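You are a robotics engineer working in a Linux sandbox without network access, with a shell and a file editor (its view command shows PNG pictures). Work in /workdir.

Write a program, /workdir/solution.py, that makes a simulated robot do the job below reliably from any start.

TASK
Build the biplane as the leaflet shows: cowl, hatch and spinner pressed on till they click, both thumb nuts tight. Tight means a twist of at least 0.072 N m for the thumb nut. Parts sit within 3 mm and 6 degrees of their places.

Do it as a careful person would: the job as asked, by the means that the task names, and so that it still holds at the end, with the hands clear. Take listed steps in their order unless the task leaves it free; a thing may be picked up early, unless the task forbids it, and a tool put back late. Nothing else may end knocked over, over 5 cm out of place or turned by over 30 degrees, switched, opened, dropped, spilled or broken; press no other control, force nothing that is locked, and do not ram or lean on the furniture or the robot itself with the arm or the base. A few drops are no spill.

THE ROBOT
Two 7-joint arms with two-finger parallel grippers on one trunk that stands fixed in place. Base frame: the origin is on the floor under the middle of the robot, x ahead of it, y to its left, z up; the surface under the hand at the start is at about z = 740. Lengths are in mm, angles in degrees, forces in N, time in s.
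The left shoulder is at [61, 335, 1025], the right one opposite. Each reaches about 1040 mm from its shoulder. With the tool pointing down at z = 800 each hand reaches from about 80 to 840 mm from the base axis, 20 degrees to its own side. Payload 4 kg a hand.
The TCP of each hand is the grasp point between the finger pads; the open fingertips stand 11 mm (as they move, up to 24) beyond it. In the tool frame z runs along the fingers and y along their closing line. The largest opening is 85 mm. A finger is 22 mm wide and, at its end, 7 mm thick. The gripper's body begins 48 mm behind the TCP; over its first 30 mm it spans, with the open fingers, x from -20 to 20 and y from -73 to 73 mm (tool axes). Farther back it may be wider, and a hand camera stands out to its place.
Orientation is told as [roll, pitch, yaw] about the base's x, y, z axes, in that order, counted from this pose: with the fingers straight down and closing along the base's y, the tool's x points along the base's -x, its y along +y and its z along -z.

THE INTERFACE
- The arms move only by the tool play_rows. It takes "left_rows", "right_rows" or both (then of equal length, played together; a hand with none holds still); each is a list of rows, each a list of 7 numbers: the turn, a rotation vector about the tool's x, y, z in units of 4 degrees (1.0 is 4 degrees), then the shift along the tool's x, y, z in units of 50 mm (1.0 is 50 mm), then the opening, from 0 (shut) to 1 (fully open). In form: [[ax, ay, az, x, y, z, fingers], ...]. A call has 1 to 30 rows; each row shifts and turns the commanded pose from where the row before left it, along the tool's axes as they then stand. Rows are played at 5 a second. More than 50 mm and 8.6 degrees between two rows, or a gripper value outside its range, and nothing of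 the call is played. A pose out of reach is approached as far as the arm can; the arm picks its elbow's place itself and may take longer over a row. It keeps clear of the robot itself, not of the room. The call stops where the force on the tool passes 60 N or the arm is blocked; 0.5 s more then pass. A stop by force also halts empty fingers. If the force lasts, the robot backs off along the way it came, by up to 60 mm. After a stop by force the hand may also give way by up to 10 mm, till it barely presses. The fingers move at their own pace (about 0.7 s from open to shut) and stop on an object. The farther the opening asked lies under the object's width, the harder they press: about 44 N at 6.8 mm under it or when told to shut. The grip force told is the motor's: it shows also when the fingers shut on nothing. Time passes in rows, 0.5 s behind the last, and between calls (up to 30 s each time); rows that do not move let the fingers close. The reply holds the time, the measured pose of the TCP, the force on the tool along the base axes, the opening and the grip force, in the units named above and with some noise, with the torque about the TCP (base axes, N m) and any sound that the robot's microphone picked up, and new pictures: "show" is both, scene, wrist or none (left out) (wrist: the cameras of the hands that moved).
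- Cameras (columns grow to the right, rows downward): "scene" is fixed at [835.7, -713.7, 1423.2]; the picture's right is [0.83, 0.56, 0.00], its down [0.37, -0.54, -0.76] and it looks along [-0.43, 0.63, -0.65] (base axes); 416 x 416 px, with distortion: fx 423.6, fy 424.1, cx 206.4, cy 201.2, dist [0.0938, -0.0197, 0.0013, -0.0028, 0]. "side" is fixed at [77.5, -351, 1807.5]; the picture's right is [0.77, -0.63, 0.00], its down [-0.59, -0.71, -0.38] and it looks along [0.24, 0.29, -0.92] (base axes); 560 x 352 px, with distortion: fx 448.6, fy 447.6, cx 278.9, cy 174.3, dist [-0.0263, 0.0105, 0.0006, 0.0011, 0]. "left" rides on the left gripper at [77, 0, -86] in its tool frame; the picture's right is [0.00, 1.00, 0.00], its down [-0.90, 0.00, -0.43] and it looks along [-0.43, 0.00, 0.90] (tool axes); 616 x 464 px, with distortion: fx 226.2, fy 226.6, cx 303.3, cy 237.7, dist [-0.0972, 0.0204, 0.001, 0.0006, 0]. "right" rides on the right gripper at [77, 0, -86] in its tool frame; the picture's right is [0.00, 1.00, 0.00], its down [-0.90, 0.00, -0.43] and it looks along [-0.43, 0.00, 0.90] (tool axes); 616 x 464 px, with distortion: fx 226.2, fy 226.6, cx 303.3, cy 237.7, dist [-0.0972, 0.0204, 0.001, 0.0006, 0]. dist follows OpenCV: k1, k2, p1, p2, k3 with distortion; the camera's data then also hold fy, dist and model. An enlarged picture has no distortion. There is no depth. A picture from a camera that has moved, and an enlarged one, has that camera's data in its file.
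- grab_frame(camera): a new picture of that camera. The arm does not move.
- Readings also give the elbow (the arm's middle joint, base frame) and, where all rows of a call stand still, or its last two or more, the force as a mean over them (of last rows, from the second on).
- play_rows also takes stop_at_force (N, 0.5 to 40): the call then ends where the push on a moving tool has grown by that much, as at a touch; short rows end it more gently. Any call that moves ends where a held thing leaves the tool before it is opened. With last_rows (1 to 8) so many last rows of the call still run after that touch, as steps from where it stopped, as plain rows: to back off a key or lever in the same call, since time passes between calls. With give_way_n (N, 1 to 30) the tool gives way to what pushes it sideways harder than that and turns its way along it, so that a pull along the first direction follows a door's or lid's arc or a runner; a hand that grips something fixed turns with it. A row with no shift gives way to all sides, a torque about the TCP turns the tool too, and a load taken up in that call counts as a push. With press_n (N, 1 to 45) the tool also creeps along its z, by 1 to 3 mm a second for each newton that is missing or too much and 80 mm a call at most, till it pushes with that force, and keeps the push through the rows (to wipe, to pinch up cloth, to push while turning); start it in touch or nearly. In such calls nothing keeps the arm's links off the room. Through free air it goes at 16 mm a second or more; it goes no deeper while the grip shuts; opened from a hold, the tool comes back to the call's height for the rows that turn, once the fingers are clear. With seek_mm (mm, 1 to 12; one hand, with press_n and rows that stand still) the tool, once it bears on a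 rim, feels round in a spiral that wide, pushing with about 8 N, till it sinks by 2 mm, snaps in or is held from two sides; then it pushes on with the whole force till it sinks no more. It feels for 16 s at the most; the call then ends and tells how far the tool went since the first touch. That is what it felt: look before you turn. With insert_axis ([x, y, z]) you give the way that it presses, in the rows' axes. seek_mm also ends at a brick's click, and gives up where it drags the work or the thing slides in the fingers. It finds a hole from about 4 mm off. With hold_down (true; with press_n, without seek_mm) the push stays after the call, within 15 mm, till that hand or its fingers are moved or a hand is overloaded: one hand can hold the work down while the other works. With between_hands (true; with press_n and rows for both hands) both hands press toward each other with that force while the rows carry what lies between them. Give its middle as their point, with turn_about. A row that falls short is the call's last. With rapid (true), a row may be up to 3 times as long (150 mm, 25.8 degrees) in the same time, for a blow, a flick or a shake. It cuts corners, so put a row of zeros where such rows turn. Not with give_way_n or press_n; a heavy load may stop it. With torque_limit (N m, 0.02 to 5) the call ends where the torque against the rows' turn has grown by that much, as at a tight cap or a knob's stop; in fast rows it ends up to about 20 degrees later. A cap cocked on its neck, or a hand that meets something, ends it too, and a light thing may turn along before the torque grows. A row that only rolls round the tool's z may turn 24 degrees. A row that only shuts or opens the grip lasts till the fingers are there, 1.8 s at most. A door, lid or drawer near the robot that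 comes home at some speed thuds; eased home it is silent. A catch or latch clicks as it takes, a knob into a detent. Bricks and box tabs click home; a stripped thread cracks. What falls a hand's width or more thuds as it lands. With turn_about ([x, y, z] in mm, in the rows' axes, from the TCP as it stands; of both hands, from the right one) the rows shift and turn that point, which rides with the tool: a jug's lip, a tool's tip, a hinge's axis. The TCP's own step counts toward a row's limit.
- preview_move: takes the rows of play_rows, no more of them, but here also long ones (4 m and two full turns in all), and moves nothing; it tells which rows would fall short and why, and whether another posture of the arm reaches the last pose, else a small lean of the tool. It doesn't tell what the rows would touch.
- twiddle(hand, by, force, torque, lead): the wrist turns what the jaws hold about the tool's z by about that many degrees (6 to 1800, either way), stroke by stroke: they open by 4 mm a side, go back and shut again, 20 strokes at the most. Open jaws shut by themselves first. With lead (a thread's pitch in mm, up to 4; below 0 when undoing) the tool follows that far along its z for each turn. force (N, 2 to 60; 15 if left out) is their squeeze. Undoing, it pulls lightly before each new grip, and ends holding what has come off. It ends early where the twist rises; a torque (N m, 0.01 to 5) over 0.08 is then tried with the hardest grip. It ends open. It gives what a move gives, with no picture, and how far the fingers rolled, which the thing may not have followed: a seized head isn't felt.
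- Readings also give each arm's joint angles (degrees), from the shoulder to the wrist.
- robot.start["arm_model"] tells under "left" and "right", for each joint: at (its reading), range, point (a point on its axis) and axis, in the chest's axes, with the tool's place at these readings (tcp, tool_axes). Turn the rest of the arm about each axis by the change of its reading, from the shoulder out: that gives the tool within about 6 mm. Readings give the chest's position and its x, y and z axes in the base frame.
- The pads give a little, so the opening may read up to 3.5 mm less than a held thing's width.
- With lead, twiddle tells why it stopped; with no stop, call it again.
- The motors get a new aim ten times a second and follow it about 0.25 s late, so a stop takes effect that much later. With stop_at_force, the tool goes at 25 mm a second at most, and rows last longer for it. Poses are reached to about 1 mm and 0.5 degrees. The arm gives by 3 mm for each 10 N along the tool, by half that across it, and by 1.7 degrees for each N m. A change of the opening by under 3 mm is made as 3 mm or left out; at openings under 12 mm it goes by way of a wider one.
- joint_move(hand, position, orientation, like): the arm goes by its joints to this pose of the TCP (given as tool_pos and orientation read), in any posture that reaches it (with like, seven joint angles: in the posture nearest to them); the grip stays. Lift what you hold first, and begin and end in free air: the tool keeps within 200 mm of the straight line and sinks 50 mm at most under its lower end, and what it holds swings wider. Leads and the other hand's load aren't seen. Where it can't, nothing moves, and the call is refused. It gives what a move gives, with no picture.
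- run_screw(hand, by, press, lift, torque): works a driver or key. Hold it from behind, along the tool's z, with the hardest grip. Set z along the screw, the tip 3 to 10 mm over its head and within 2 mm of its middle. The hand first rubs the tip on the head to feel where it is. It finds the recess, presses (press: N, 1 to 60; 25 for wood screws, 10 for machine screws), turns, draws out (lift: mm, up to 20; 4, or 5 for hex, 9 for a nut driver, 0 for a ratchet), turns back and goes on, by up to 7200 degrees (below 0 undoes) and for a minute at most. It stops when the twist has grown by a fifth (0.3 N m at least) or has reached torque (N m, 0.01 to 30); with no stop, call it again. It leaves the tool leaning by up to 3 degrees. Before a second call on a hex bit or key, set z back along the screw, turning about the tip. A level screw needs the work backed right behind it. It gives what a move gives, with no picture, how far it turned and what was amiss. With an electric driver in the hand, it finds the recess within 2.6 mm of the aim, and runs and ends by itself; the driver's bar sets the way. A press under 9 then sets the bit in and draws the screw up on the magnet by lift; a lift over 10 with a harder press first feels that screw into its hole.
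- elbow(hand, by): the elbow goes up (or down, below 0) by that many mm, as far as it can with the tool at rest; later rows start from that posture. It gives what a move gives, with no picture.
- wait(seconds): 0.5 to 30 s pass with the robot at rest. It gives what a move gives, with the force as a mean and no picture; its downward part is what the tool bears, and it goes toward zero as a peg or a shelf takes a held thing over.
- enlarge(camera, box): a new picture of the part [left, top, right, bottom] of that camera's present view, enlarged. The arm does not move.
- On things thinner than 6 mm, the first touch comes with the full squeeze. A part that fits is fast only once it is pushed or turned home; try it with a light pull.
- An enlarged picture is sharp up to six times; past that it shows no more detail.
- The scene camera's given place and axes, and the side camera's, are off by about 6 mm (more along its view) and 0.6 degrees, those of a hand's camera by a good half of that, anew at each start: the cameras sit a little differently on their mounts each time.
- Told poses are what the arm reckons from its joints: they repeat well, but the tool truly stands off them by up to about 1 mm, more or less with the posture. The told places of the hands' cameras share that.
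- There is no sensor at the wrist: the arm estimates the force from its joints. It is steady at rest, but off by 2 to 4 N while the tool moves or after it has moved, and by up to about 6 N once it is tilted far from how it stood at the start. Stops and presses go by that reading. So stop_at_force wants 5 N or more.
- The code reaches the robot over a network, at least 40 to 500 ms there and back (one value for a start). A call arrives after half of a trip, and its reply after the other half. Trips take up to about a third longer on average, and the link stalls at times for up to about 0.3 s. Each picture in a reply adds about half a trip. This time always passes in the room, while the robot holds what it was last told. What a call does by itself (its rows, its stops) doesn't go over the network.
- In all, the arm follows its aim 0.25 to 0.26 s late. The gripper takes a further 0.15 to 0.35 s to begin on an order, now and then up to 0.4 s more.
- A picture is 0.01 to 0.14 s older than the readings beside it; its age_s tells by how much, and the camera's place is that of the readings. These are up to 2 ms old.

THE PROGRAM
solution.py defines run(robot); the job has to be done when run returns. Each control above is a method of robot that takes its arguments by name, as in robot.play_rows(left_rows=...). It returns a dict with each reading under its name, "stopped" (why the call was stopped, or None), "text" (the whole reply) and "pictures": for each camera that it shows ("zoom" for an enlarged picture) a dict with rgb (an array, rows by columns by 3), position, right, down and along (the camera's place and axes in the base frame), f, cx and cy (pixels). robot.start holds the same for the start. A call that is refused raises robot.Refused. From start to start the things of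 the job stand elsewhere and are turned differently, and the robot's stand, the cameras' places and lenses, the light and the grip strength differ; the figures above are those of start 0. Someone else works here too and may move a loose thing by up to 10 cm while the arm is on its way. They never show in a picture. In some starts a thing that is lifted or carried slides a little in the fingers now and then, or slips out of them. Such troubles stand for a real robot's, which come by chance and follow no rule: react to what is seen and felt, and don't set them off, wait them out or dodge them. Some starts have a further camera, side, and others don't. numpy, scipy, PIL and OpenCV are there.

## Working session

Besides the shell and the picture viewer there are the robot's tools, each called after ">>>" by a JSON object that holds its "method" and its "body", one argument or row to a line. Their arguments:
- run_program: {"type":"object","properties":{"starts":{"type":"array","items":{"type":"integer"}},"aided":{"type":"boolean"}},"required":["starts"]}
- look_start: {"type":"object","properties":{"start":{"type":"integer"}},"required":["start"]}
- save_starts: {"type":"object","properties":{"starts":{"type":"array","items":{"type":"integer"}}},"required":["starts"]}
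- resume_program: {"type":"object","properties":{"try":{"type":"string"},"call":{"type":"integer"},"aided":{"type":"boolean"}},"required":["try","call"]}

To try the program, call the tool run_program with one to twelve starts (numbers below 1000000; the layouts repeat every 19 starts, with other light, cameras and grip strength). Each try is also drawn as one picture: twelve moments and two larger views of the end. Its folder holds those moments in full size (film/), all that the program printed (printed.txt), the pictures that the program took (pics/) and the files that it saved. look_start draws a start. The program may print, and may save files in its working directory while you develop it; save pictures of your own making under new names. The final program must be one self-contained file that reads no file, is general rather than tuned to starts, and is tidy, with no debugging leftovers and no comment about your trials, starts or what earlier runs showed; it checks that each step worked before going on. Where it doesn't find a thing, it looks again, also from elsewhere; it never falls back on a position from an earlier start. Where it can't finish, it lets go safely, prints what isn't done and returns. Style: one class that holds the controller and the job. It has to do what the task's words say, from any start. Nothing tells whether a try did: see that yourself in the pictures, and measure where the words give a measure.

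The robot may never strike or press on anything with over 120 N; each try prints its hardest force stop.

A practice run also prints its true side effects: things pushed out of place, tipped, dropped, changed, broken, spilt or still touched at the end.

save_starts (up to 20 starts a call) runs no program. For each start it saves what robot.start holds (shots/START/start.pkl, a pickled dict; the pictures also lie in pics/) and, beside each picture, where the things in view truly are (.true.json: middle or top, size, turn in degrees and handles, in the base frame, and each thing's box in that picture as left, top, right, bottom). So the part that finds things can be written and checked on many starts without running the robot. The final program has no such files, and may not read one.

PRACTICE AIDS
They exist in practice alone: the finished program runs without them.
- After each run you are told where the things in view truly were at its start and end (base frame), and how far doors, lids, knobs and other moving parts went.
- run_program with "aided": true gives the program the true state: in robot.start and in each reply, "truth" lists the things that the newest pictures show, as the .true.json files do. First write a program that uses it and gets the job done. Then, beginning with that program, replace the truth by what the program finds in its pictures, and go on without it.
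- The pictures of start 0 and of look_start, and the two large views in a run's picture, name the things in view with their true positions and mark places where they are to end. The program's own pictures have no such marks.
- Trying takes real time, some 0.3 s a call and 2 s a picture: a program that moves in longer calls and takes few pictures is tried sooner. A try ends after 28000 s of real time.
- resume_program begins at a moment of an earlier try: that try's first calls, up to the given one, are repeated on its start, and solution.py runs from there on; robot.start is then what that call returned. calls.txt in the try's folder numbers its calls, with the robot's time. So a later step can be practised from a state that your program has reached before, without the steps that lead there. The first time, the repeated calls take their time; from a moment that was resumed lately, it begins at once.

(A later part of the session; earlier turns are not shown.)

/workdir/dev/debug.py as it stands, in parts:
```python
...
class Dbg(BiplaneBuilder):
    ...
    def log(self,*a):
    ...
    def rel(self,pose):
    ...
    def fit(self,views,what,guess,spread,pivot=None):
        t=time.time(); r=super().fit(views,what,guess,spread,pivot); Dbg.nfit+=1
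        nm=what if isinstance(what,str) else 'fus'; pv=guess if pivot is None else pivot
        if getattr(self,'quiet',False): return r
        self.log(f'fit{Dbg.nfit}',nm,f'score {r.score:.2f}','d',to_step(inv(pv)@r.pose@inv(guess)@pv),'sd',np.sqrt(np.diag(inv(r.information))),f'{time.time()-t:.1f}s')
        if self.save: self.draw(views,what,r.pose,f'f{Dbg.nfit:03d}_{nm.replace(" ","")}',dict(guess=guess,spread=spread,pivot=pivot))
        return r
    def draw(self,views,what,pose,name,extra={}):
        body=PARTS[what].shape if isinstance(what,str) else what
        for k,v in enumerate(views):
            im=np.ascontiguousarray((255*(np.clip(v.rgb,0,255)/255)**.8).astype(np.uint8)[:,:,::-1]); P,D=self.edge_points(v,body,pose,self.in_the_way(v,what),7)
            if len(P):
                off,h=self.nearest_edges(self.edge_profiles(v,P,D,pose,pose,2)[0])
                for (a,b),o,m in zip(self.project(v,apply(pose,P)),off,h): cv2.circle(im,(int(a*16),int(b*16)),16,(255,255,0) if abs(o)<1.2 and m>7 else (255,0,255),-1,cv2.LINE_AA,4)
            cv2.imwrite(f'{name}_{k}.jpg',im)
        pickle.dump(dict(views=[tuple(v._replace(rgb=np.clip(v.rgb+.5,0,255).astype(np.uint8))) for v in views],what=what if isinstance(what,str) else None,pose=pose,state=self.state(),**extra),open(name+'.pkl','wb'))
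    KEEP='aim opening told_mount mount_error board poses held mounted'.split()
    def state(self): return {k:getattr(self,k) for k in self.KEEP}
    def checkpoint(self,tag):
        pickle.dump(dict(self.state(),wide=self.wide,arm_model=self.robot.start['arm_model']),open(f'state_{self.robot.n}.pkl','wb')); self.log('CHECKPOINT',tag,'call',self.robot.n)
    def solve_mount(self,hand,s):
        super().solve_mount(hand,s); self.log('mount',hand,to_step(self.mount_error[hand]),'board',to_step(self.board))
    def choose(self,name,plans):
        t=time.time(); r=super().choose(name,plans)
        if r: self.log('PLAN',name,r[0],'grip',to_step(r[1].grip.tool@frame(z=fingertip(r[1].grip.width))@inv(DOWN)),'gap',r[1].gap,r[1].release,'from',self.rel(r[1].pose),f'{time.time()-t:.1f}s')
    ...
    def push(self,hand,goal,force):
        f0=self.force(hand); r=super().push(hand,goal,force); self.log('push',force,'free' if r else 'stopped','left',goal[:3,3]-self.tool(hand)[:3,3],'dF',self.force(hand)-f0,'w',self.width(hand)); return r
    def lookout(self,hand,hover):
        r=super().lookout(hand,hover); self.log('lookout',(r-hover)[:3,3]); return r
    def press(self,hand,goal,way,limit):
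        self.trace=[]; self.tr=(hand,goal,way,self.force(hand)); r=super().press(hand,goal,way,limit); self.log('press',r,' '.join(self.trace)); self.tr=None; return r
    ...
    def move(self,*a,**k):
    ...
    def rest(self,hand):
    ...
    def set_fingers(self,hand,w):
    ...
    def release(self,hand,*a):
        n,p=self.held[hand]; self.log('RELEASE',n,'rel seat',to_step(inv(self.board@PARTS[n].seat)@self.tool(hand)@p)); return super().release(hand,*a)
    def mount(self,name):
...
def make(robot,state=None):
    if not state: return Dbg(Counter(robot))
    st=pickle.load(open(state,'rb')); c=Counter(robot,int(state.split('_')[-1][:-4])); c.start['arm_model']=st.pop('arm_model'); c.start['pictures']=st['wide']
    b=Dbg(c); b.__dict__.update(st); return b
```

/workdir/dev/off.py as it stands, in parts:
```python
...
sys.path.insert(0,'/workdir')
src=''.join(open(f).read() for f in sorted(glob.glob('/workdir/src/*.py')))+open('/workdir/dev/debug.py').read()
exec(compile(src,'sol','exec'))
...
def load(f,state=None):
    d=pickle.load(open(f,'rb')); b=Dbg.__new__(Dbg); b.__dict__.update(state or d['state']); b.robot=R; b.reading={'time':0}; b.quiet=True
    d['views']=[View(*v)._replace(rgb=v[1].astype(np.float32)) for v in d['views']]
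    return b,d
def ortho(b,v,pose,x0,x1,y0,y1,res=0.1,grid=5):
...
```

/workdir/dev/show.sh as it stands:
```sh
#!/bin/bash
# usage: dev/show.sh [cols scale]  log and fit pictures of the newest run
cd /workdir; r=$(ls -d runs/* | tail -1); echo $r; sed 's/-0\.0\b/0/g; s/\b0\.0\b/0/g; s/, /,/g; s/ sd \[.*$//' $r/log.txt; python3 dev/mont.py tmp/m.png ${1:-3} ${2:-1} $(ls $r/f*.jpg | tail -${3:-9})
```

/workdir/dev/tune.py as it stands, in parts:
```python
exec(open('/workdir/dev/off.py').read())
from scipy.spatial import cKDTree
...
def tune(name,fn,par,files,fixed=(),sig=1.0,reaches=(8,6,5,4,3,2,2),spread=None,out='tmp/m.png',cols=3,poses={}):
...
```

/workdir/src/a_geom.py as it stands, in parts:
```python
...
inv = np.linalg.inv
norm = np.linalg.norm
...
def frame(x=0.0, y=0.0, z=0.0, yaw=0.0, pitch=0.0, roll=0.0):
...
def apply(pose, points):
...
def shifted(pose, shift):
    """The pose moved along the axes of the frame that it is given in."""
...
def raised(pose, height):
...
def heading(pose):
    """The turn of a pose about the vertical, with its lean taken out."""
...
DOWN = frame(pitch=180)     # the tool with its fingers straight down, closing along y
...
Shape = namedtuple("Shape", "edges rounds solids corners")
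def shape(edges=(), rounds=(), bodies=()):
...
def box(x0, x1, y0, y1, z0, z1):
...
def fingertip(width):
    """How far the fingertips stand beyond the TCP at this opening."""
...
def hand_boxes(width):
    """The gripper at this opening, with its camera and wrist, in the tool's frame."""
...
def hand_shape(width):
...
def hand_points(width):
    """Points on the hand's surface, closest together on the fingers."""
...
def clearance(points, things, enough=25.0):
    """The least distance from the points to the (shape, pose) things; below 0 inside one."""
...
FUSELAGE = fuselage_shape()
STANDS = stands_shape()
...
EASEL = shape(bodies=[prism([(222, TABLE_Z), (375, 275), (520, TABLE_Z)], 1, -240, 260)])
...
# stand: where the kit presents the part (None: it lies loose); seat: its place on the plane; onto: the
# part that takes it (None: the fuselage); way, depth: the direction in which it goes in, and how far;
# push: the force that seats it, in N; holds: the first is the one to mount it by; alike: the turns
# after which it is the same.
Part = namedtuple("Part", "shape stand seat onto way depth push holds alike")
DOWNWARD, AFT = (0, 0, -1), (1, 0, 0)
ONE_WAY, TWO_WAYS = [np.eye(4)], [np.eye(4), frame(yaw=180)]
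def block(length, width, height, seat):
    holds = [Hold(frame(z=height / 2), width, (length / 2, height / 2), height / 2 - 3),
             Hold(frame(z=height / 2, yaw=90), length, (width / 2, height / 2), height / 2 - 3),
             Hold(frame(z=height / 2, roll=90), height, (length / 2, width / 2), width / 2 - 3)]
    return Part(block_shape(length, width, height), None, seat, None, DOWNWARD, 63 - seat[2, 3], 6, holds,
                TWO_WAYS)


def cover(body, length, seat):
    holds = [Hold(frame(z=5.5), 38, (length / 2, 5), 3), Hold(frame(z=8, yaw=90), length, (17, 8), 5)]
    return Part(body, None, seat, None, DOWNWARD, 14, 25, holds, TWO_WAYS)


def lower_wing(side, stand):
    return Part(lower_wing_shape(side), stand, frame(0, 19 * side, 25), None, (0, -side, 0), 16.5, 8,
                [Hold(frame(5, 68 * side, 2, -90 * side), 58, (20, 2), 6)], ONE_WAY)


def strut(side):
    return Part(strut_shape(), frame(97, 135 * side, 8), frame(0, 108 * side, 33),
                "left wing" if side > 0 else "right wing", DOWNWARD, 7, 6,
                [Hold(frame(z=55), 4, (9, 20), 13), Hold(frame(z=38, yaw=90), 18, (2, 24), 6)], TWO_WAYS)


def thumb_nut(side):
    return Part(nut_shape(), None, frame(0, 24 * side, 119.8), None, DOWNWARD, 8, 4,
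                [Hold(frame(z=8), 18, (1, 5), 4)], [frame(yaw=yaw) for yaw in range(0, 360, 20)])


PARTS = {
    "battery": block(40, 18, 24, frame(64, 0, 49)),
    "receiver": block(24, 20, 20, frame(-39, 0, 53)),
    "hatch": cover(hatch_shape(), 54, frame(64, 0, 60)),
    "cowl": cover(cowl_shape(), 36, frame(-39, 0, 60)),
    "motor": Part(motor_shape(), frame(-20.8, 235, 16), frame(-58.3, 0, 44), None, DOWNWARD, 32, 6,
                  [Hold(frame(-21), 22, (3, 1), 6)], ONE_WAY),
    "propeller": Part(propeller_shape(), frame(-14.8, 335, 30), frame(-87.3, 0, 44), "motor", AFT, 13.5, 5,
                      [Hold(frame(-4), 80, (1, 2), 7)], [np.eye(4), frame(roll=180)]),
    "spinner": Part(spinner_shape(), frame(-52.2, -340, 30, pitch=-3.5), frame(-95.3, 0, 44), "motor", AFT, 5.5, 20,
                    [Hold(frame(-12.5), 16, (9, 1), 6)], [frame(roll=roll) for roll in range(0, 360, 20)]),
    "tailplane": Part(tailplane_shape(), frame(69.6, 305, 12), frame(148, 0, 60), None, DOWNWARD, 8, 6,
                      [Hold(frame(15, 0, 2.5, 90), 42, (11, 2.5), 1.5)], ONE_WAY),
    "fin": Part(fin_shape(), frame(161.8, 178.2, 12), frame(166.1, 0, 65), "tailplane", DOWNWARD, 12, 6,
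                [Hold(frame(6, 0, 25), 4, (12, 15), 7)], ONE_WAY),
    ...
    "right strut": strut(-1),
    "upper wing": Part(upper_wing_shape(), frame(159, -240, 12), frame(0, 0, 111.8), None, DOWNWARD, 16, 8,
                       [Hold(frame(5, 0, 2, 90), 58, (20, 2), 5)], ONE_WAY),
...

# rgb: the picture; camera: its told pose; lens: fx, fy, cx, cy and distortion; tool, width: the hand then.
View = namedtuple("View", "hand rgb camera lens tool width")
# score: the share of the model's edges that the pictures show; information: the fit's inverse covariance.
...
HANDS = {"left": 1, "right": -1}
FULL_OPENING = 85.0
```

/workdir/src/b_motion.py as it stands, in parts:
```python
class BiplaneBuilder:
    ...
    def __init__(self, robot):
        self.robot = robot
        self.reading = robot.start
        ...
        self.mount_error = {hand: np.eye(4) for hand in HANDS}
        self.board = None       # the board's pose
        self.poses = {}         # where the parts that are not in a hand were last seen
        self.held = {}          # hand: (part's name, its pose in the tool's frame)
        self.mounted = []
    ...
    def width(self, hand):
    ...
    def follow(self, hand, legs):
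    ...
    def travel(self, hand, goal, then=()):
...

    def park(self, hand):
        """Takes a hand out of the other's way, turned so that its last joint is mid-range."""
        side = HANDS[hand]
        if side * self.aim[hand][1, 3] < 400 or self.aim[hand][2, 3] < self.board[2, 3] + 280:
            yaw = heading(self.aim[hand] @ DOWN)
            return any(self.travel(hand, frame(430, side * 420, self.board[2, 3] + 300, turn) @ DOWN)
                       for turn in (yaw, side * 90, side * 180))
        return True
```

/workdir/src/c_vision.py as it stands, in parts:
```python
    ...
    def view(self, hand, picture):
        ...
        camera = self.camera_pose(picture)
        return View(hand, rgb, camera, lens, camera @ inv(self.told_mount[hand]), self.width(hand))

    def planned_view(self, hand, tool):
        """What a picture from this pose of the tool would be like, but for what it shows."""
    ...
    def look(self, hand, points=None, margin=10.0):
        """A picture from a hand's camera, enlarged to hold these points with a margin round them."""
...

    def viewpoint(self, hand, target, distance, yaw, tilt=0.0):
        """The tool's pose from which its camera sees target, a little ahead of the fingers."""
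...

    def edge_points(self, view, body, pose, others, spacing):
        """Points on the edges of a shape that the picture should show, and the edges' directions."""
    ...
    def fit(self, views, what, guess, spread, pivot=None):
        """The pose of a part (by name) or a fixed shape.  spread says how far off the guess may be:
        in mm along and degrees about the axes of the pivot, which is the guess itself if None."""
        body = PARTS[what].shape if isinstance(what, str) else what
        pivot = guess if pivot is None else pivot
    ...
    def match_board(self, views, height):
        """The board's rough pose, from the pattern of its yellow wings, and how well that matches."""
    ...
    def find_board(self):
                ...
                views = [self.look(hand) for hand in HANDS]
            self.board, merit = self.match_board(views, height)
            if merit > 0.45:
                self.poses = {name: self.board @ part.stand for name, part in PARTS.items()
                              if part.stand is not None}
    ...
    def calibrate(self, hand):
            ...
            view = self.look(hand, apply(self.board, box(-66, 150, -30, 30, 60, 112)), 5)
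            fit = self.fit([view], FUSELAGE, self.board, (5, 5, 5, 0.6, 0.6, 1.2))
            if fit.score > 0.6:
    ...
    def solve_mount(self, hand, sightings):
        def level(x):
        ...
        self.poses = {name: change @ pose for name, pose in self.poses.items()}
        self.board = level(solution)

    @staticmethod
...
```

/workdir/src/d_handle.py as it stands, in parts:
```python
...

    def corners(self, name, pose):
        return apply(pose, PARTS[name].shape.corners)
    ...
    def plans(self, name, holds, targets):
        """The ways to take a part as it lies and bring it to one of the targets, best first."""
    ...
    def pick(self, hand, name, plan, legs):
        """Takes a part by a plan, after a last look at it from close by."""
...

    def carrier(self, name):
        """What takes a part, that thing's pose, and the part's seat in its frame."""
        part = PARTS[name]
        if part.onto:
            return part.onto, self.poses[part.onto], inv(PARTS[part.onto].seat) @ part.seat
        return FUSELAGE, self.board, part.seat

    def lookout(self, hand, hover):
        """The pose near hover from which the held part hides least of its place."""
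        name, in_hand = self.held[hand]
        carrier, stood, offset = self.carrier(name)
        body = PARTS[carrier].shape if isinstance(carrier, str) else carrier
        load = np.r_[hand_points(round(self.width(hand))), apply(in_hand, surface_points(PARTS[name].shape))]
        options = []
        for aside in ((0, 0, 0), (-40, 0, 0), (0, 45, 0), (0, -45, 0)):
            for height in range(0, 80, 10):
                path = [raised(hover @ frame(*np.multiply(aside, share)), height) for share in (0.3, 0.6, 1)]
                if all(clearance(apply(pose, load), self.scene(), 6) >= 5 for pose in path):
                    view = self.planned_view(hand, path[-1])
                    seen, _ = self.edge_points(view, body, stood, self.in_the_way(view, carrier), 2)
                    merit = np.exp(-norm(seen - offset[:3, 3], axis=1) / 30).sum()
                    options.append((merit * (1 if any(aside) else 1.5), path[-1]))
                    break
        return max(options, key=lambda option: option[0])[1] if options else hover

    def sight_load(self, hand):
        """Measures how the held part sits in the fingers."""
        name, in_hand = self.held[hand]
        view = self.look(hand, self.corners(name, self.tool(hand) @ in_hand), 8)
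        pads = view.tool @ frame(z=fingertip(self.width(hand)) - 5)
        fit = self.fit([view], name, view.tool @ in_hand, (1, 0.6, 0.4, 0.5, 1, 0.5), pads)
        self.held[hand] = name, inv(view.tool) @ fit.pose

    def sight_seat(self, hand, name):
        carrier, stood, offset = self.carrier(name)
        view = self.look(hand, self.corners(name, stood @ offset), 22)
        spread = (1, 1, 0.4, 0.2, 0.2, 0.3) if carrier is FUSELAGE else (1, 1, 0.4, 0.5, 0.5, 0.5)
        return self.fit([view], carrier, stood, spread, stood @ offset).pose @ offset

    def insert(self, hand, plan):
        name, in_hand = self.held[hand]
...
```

View /workdir/tmp/m.png

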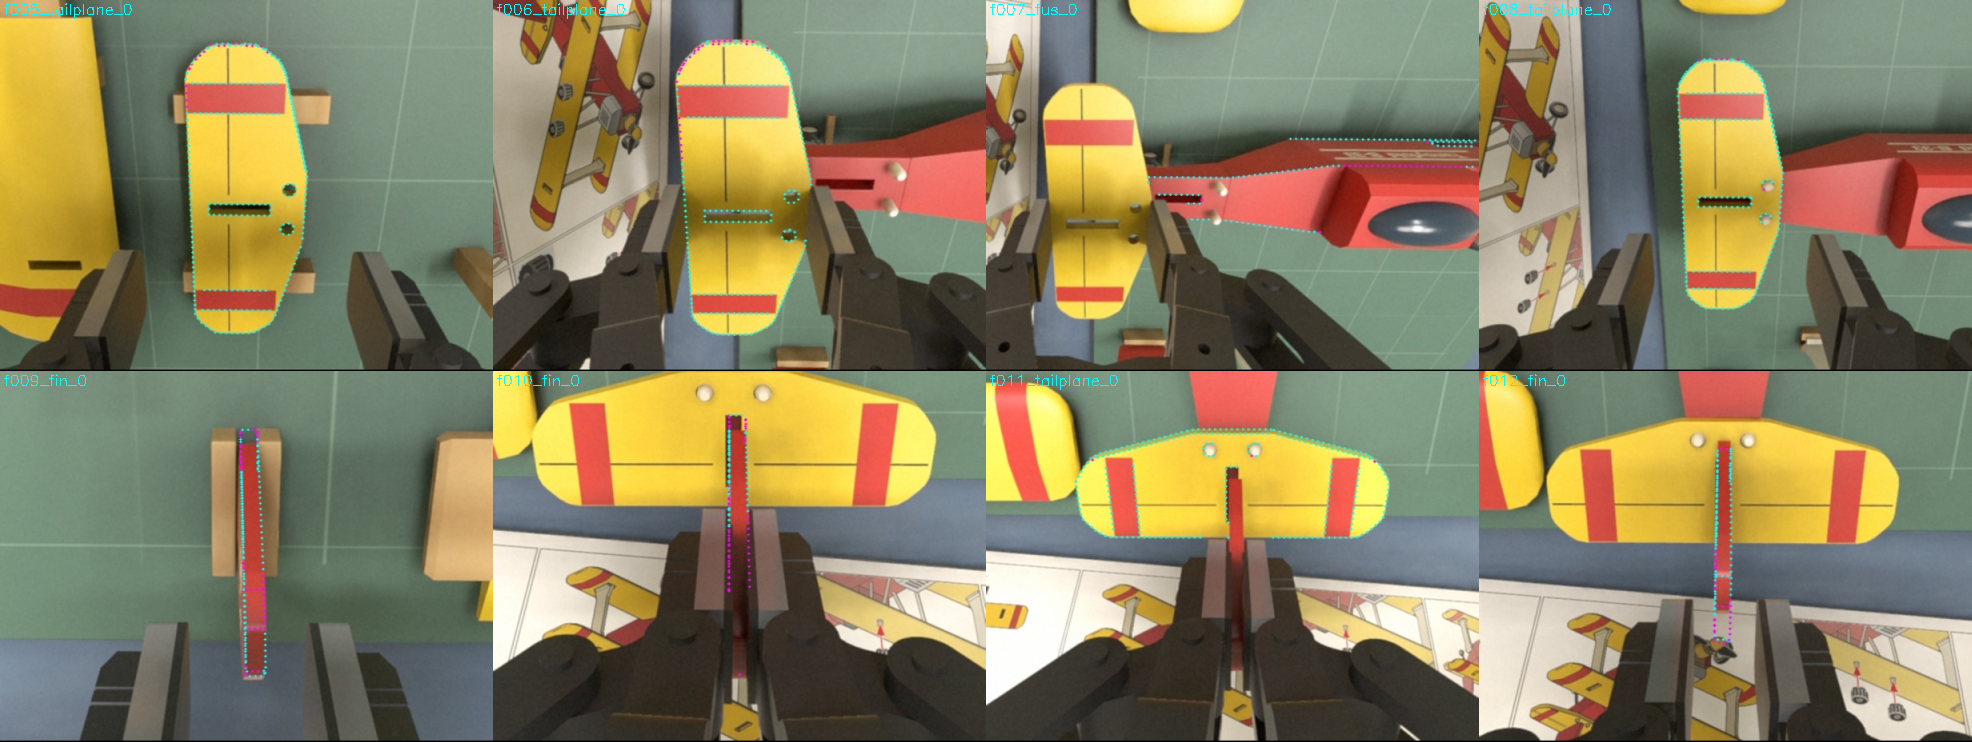

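```bash
cd /workdir
python3 - <<'EOF'
import re
s=open('src/a_geom.py').read()
s=s.replace('''# push: the force that seats it, in N; holds: the first is the one to mount it by; alike: the turns
# after which it is the same.
Part = namedtuple("Part", "shape stand seat onto way depth push holds alike")''','''# holds: the first is the one to mount it by; alike: the turns after which it is the same; aside: the
# step from before its seat to where it does not hide that; click: the most force to click it on, in N.
Part = namedtuple("Part", "shape stand seat onto way depth holds alike aside click", defaults=((0, 0, 0), 0))''')
s=s.replace("63 - seat[2, 3], 6, holds,\n                TWO_WAYS)","63 - seat[2, 3], holds,\n                TWO_WAYS)").replace("14, 25, holds, TWO_WAYS)","14, holds, TWO_WAYS, click=42)")
s=s.replace("16.5, 8,\n","16.5,\n").replace("(20, 2), 6)], ONE_WAY)","(20, 2), 6)], ONE_WAY, (0, 0, 50))")
s=s.replace("DOWNWARD, 7, 6,","DOWNWARD, 7,").replace("(2, 24), 6)], TWO_WAYS)","(2, 24), 6)], TWO_WAYS,\n                (40, 0, 15))")
s=s.replace("DOWNWARD, 8, 4,","DOWNWARD, 8,").replace("range(0, 360, 20)])\n\n\nPARTS","range(0, 360, 20)], (30, 0, 0))\n\n\nPARTS")
s=s.replace("DOWNWARD, 32, 6,","DOWNWARD, 32,").replace("(3, 1), 6)], ONE_WAY)","(3, 1), 6)], ONE_WAY, (32, 0, 20))").replace("AFT, 13.5, 5,","AFT, 13,").replace("AFT, 5.5, 20,","AFT, 5,").replace("for roll in range(0, 360, 20)]),","for roll in range(0, 360, 20)],\n                    click=16),")
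s=s.replace("DOWNWARD, 8, 6,","DOWNWARD, 8,").replace("(11, 2.5), 1.5)], ONE_WAY)","(11, 2.5), 1.5)], ONE_WAY, (42, 0, 0))").replace("DOWNWARD, 12, 6,","DOWNWARD, 12,").replace("DOWNWARD, 16, 8,","DOWNWARD, 16,")
s=s.replace("frame(69.6, 305, 12)","frame(70.5, 305, 12)").replace("frame(166.1, 0, 65)","frame(163.8, 0, 65)")
s=s.replace('''# rgb: the picture; camera: its told pose; lens: fx, fy, cx, cy and distortion; tool, width: the hand then.
View = namedtuple("View", "hand rgb camera lens tool width")''','''# rgb: the picture; camera: its told pose; lens: fx, fy, cx, cy and distortion; tool, width: its hand
# then; hands: the (shape, pose) of both hands and what they held.
View = namedtuple("View", "hand rgb camera lens tool width hands")''')
open('src/a_geom.py','w').write(s)

s=open('src/b_motion.py').read()
s=s.replace("        self.board = None       # the board's pose\n","        self.board = None       # the board's pose\n        self.plane = None       # the same for the fuselage, which has some play on the board\n")
old=s[s.index("    def park("):]
s=s.replace(old,'''    def park(self, hand):
        """Takes a hand out of the other's way, with its camera facing the board's middle."""
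        side, height = HANDS[hand], self.board[2, 3] + 280
        place = frame(440, self.board[1, 3] / 2 + side * 440, height)
        if norm((self.aim[hand] - place)[:3, 3]) < 20:
            return True
        return any(self.travel(hand, place @ frame(yaw=yaw) @ DOWN)
                   for yaw in (-side * 90, heading(self.aim[hand] @ DOWN), 180))

''')
open('src/b_motion.py','w').write(s)

s=open('src/c_vision.py').read()
s=s.replace('''        return View(hand, rgb, camera, lens, camera @ inv(self.told_mount[hand]), self.width(hand))''','''        hands = [(hand_shape(round(self.width(each))), self.tool(each)) for each in HANDS]
        hands += [(PARTS[name].shape, self.tool(each) @ pose) for each, (name, pose) in self.held.items()]
        return View(hand, rgb, camera, lens, camera @ inv(self.told_mount[hand]), self.width(hand), hands)''')
old=s[s.index("    def viewpoint("):s.index("    def edge_points(")]
s=s.replace(old,'''    def viewpoint(self, hand, target, distance, yaw, tilt=0.0, inward=8.0):
        """The tool's pose from which its camera sees target, inward degrees off the fingers' direction."""
        pose = frame(yaw=yaw, pitch=-tilt) @ DOWN
        sight = apply(frame(pitch=-inward), (0, 0, distance))
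        pose[:3, 3] = target - apply(pose, self.told_mount[hand][:3, 3] + sight)
        return pose

    def scene(self, without=None):
        """The (shape, pose) of everything that is known to stand on the table, but for one part."""
        things = [(FUSELAGE, self.plane), (STANDS, self.board), (EASEL, self.board)]
        return things + [(PARTS[name].shape, pose) for name, pose in self.poses.items() if name != without]

    def in_the_way(self, view, what):
        """What may hide a part or the fuselage in a picture."""
        body = PARTS[what].shape if what in PARTS else FUSELAGE
        return [thing for thing in self.scene() + view.hands if thing[0] is not body]

''')
s=s.replace('''"""The pose of a part (by name) or a fixed shape.  spread''','''"""The pose of a part or of the "fuselage".  spread''').replace("body = PARTS[what].shape if isinstance(what, str) else what","body = shape_of(what)").replace("body = PARTS[what].shape if what in PARTS else FUSELAGE\n        return [thing for thing in self.scene() + view.hands if thing[0] is not body]","return [thing for thing in self.scene() + view.hands if thing[0] is not shape_of(what)]")
s=s.replace("self.fit([view], FUSELAGE,",'self.fit([view], "fuselage",').replace("            self.board, merit = self.match_board(views, height)\n","            self.board, merit = self.match_board(views, height)\n            self.plane = self.board\n").replace("        self.board = level(solution)\n","        self.board = self.plane = level(solution)\n")
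open('src/c_vision.py','w').write(s)

s=open('src/a_geom.py').read()
s=s.replace('''# rgb: the picture;''','''
def shape_of(what):
    return PARTS[what].shape if what in PARTS else FUSELAGE


# rgb: the picture;''')
s=s.replace("seat, None, DOWNWARD",'seat, "fuselage", DOWNWARD').replace("25), None, (0,",'25), "fuselage", (0,').replace("), None, DOWNWARD",'), "fuselage", DOWNWARD').replace("part that takes it (None: the fuselage)","thing that takes it")
open('src/a_geom.py','w').write(s)

s=open('src/d_handle.py').read()
old=s[s.index("    def carrier("):]
s=s.replace(old,'''    def carrier(self, name):
        """The pose of the thing that takes a part, and the part's seat in that thing's frame."""
        part = PARTS[name]
        if part.onto in PARTS:
            return self.poses[part.onto], inv(PARTS[part.onto].seat) @ part.seat
        return self.plane, part.seat

    def move_plane(self, pose):
        """Takes note of where the fuselage was seen; beyond its play, the board has slid with it."""
        pose = frame(*pose[:2, 3], self.board[2, 3], heading(pose))
        slid = norm((pose - self.board)[:2, 3]) > 3
        change = pose @ inv(self.board if slid else self.plane)
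        for name in self.poses if slid else self.mounted:
            self.poses[name] = change @ self.poses[name]
        self.plane, self.board = pose, pose if slid else self.board

    def watch(self, hand, name, pose):
        """Brings this free hand's camera to where it sees a part from the side; False if it cannot."""
        other = self.other(hand)
        busy = [(shape(bodies=[box(*limits) for limits in hand_boxes(self.width(other))]), self.tool(other))]
        middle = self.corners(name, pose).mean(axis=0)
        options = []
        for swing, tilt in product((0, 25, -25), (22, 8)):
            yaw = heading(self.board) + HANDS[hand] * (swing - 90)
            tool = self.viewpoint(hand, middle, 310, yaw, tilt, 38)
            view = self.planned_view(hand, tool)
            seen, _ = self.edge_points(view, PARTS[name].shape, pose, self.in_the_way(view, name), 1)
            points = apply(tool, hand_points(FULL_OPENING))
            if clearance(points, busy + self.scene()) >= 20:
                options.append((len(seen) * (1 - abs(swing) / 200) * (1 + tilt / 60), tool))
        self.opening[hand] = FULL_OPENING
        options.sort(key=lambda option: -option[0])
        return any(self.travel(hand, tool) for _, tool in options)

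    def sight(self, hand, name, watched):
        """Pictures of a part at or near its seat, and that seat, all as this hand's arm reckons places."""
        onto = PARTS[name].onto
        stood, offset = self.carrier(name)
        place = self.corners(name, stood @ offset)
        stood = self.fit([self.look(hand, place, 22)], onto, stood, (1.5, 1.5, 0.4, 0.3, 0.3, 0.5), stood @ offset).pose
        if onto in PARTS:
            self.poses[onto] = stood
        else:
            self.move_plane(stood)
        part = self.corners(name, self.tool(hand) @ self.held[hand][1] if hand in self.held else self.poses[name])
        views = [self.look(hand, part, 10)]
        if watched:
            view = self.look(self.other(hand), np.r_[place, part], 18)
            fit = self.fit([view], onto, stood, (1, 1, 1, 0.3, 0.3, 0.3), stood @ offset)
            views.append(view._replace(camera=stood @ inv(fit.pose) @ view.camera))
        return views, stood @ offset

    def insert(self, hand, plan):
        name, in_hand = self.held[hand]
        part = PARTS[name]
        way = self.board[:3, :3] @ part.way
        lookout = shifted(plan.target @ inv(in_hand), self.board[:3, :3] @ part.aside - way * (part.depth + 10))
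        self.travel(hand, lookout)
        watched = self.watch(self.other(hand), name, lookout @ in_hand)
        self.rest(hand)
        views, seat = self.sight(hand, name, watched)
        tool = views[0].tool
        fit = self.fit(views, name, tool @ in_hand, (2.5, 0.4, 2.5, 0.4, 3, 0.4), tool @ frame(z=fingertip(self.width(hand)) - 5))
        self.held[hand] = name, inv(tool) @ fit.pose
        goal = seat @ inv(self.held[hand][1])
        hover = shifted(goal, -way * (part.depth + 8))
        self.follow(hand, [(raised(hover, max(0, lookout[2, 3] - hover[2, 3])), None), (hover, None)])
        for distance in (5, 2):
            self.rest(hand)
            self.move(hand, shifted(goal, -way * (part.depth + distance)), 2)
        self.rest(hand)
        self.push(hand, shifted(goal, way * 4), 6)
        if part.click:
            self.press(hand, goal, way, part.click)
        left = (goal[:3, 3] - self.tool(hand)[:3, 3]) @ way
        self.move(hand, shifted(goal, -way * left), 5)
        return watched

    def release(self, hand, plan):
        name, in_hand = self.held.pop(hand)
        self.poses[name] = self.tool(hand) @ in_hand
        self.set_fingers(hand, plan.grip.width + plan.release)
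        self.move(hand, self.aim[hand] @ frame(z=-45), 8)

    def mount(self, name):
        part = PARTS[name]
        facing = (part.holds[0].pose @ DOWN)[:3, 0]
        targets = [(self.plane @ part.seat, lambda tools: 10 * (1 - tools[:, :3, 0] @ self.board[:3, :3] @ facing))]
        hand, plan, legs = self.choose(name, self.plans(name, part.holds[:1], targets))
        if not self.pick(hand, name, plan, legs):
            return False
        watched = self.insert(hand, plan)
        self.release(hand, plan)
        self.rest(hand)
        views, seat = self.sight(hand, name, watched)
        self.poses[name] = self.fit(views, name, seat, (1.5, 1.5, 1.5, 2, 2, 2)).pose
        self.mounted.append(name)
        return True
''')
s=s.replace("def corners(self, name, pose):","def corners(self, name, pose):")
open('src/d_handle.py','w').write(s)

s=open('dev/debug.py').read()
old=s[s.index("    def lookout("):s.index("    def press(")]
s=s.replace(old,'''    def watch(self,hand,*a):
        r=super().watch(hand,*a); self.log('watch',r,self.rel(self.aim[hand])[:3],self.reading[hand+'_orientation']); return r
''')
s=s.replace("nm=what if isinstance(what,str) else 'fus';","nm=what;").replace("body=PARTS[what].shape if isinstance(what,str) else what","body=shape_of(what)")
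s=s.replace("tuple(v._replace(rgb=np.clip(v.rgb+.5,0,255).astype(np.uint8)))","tuple(v._replace(rgb=np.clip(v.rgb+.5,0,255).astype(np.uint8),hands=[(None if s is body else tuple(s),p) for s,p in v.hands]))")
s=s.replace("mount_error board poses","mount_error board plane poses").replace("b.__dict__.update(st); return b","b.__dict__.update(st); b.plane=st.get('plane',b.board); return b").replace("inv(self.board@PARTS","inv(self.plane@PARTS")
open('dev/debug.py','w').write(s)
s=open('dev/off.py').read()
s=s.replace("    d['views']=[View(*v)._replace(rgb=v[1].astype(np.float32)) for v in d['views']]\n","""    b.plane=getattr(b,'plane',b.board)
    d['views']=[View(*v[:6],[(Shape(*s),p) for s,p in v[6] if s] if len(v)>6 else [(hand_shape(v[5]),v[4])])._replace(rgb=v[1].astype(np.float32)) for v in d['views']]
""")
open('dev/off.py','w').write(s)
EOF
dev/res.sh 017_start0 277 fin "left wing" "left strut"
```

```text
(no output)
```

>>> {"method": "resume_program", "body": {
  "try": "runs/017_start0",
  "call": 277
}}

```text
start 0: the program ran to its end; ended at 526 s after 104 calls; force stops 0; side effects: none; picture: runs/018_start0/film.png
truly, at the start (base frame, mm): lower wing middle [543.0, 232.0, 768.0], turned -90.0 degrees; lower wing middle [463.0, -361.0, 768.0], turned -90.0 degrees; wing strut middle [476.0, 70.0, 799.0], turned -90.0 degrees; wing strut middle [476.0, -200.0, 799.0], turned -90.0 degrees; upper wing middle [543.0, -305.0, 768.0], turned -90.0 degrees; tailplane middle [464.0, 240.0, 766.0], turned -90.0 degrees; tail fin middle [545.0, 114.0, 781.0], turned -90.0 degrees; micro receiver middle [249.0, 130.0, 762.0], turned 160.0 degrees; two-cell battery middle [358.0, -392.0, 764.0], turned -167.0 degrees; nose motor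 middle [337.0, 170.0, 768.0], turned -90.0 degrees; small propeller middle [359.0, 270.0, 782.0], turned -90.0 degrees; thumb nut middle [276.0, -262.0, 758.0], turned 121.0 degrees; thumb nut middle [285.0, -307.0, 758.0], turned 47.0 degrees; top cowl middle [555.0, 23.0, 761.0], turned -97.0 degrees; canopy hatch middle [378.0, -231.0, 766.0], turned -68.0 degrees; spinner cone middle [319.0, -405.0, 781.0], turned -90.0 degrees
truly, at the end (base frame, mm): lower wing middle [386.0, 43.0, 756.0], turned -90.0 degrees; lower wing middle [463.0, -361.0, 768.0], turned -90.0 degrees; wing strut middle [382.0, 104.0, 762.0], turned 90.0 degrees; wing strut middle [476.0, -200.0, 799.0], turned -90.0 degrees; upper wing middle [543.0, -305.0, 768.0], turned -90.0 degrees; tailplane middle [542.0, -65.0, 814.0], turned -88.0 degrees; tail fin middle [627.0, -67.0, 769.0], turned -95.0 degrees; nose motor middle [300.0, -65.0, 796.0], turned -90.0 degrees; small propeller middle [288.0, -65.0, 795.0], turned -90.0 degrees; thumb nut middle [276.0, -262.0, 758.0], turned 121.0 degrees; thumb nut middle [285.0, -307.0, 758.0], turned 47.0 degrees; top cowl middle [340.0, -65.0, 821.0], turned -90.0 degrees; canopy hatch middle [443.0, -65.0, 826.0], turned -90.0 degrees; spinner cone middle [275.0, -65.0, 795.0], turned -90.0 degrees; biplane fuselage middle [437.0, -65.0, 816.0], turned -90.0 degrees; biplane board middle [408.0, -65.0, 764.0], turned -90.0 degrees
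```

```bash
cd /workdir && dev/show.sh 5 0.65 30
```

```text
runs/018_start0
[391s c277] ==== MOUNT fin
[399s c282] PLAN fin left grip [6.0,0,18.0,0,0,0] gap 16 10 from [161.8,178.2,12.0,0,0,0] 2.5s
[404s c285] fit1 fin score 0.68 d [1.29,1.28,0.01,-0.17,0,1.59]
[410s c288] fingers left 0 -> 4.1 39.9 F [-0.2,-2.3,0]
[416s c293] watch True [171.01,-165.32,202.3] [0.1,-21.4,90.1]
[418s c295] fit2 tailplane score 0.99 d [-0.28,0.43,-0.22,0.18,-0.16,-0.04]
[418s c297] fit3 tailplane score 0.99 d [-0.98,-1.28,-0.86,-0.01,-0.03,0.16]
[418s c297] fit4 fin score 0.61 d [0.54,0.13,-2.47,0.11,-3.0,-0.07]
[428s c305] push 6 stopped left [-0.28,0.07,-16.12] dF [-1.4,-0.5,0.6] w 4.1
[429s c306] RELEASE fin rel seat [0.31,-0.72,13.39,0.19,0.4,0]
[430s c307] fingers left 14 -> 14.0 0 F [-0.5,0.1,1.1]
[433s c310] fit5 tailplane score 1.00 d [0.47,-0.29,-0.19,0.05,-0.11,-0.17]
[433s c312] fit6 tailplane score 1.00 d [-1.28,-1.12,-0.62,0,-0.01,0.14]
[433s c312] fit7 fin score 0.26 d [0.12,-0.14,-0.47,0.62,-0.16,-0.56]
[433s c312] ==== DONE fin True rel seat [1.17,-1.13,0.67,0.5,-0.22,-0.75]
[433s c312] CHECKPOINT fin call 312
[433s c312] ==== MOUNT left wing
[437s c316] PLAN left wing left grip [5.0,68.0,-4.0,0,0,-90.0] gap 16 10 from [158.7,239.3,12.0,0,0,0] 1.2s
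[448s c320] fit8 left wing score 0.99 d [1.04,0.41,0.93,0.24,-0.15,-0.06]
[454s c323] fingers left 0 -> 58.1 43.6 F [-0.7,0.3,0.1]
[462s c328] watch True [0.54,-50.44,183.65] [-0.1,-21.4,90.2]
[463s c330] fit9 fuselage score 0.00 d [0,0,0,0,0,0]
[463s c332] fit10 fuselage score 0.90 d [0.09,-0.76,0.41,0.05,-0.14,0]
[463s c332] fit11 left wing score 0.39 d [-0.3,-0.04,4.34,0.08,-4.94,-0.01]
[475s c340] push 6 stopped left [-0.25,-10.08,-0.42] dF [-0.3,1.2,-0.7] w 58.1
[476s c341] RELEASE left wing rel seat [0.15,6.07,0.49,-0.04,0.28,-0.03]
[478s c342] fingers left 68 -> 68.3 0.1 F [0.4,0.2,-0.2]
[481s c345] fit12 fuselage score 0.84 d [0.53,0.38,-0.06,-0.06,-0.14,-0.4]
[481s c347] fit13 fuselage score 0.91 d [-0.76,0.17,0.46,0.14,-0.02,0.19]
[481s c347] fit14 left wing score 0.37 d [-1.8,-1.13,-0.98,-4.16,0.97,-0.6]
[481s c347] ==== DONE left wing True rel seat [-1.86,-1.1,-1.04,-4.22,0.83,-0.61]
[481s c347] CHECKPOINT left wing call 347
[481s c347] ==== MOUNT left strut
[485s c351] PLAN left strut left grip [0,0,42.0,0,0,0] gap 16 10 from [97.0,135.0,8.0,0,0,0] 1.3s
[496s c355] fit15 left strut score 0.88 d [0.59,0.54,0.02,0.05,0.03,-0.36]
[501s c358] fingers left 0 -> 4.1 40.3 F [0.4,0.6,-0.8]
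[509s c363] watch True [41.6,-56.97,204.77] [0,-21.4,90.0]
[510s c365] fit16 left wing score 0.29 d [1.24,3.77,0.07,0,-0.01,0.46]
[510s c367] fit17 left wing score 0.57 d [0.75,-0.89,-1.24,-0.02,-0.02,0.19]
[510s c367] fit18 left strut score 0.72 d [1.87,0.17,-2.2,-0.09,-0.21,0.07]
[520s c374] push 6 free left [-0.01,0.51,0.54] dF [0.7,-1.2,-0.1] w 4.1
[521s c375] RELEASE left strut rel seat [0.27,2.82,-12.2,-3.91,1.0,-0.29]
[522s c376] fingers left 14 -> 14.0 0 F [0.8,-0.6,0.9]
[525s c379] fit19 left wing score 0.38 d [-2.37,1.25,-0.14,0.09,-0.01,-0.11]
[525s c381] fit20 left wing score 0.74 d [3.03,-1.18,-1.72,-0.06,0,0.19]
[525s c381] fit21 left strut score 0.21 d [-0.99,4.6,-1.04,-1.27,0.68,0.11]
[525s c381] ==== DONE left strut True rel seat [-2.93,8.76,-9.4,-5.4,1.52,-0.17]
[525s c381] CHECKPOINT left strut call 381
```

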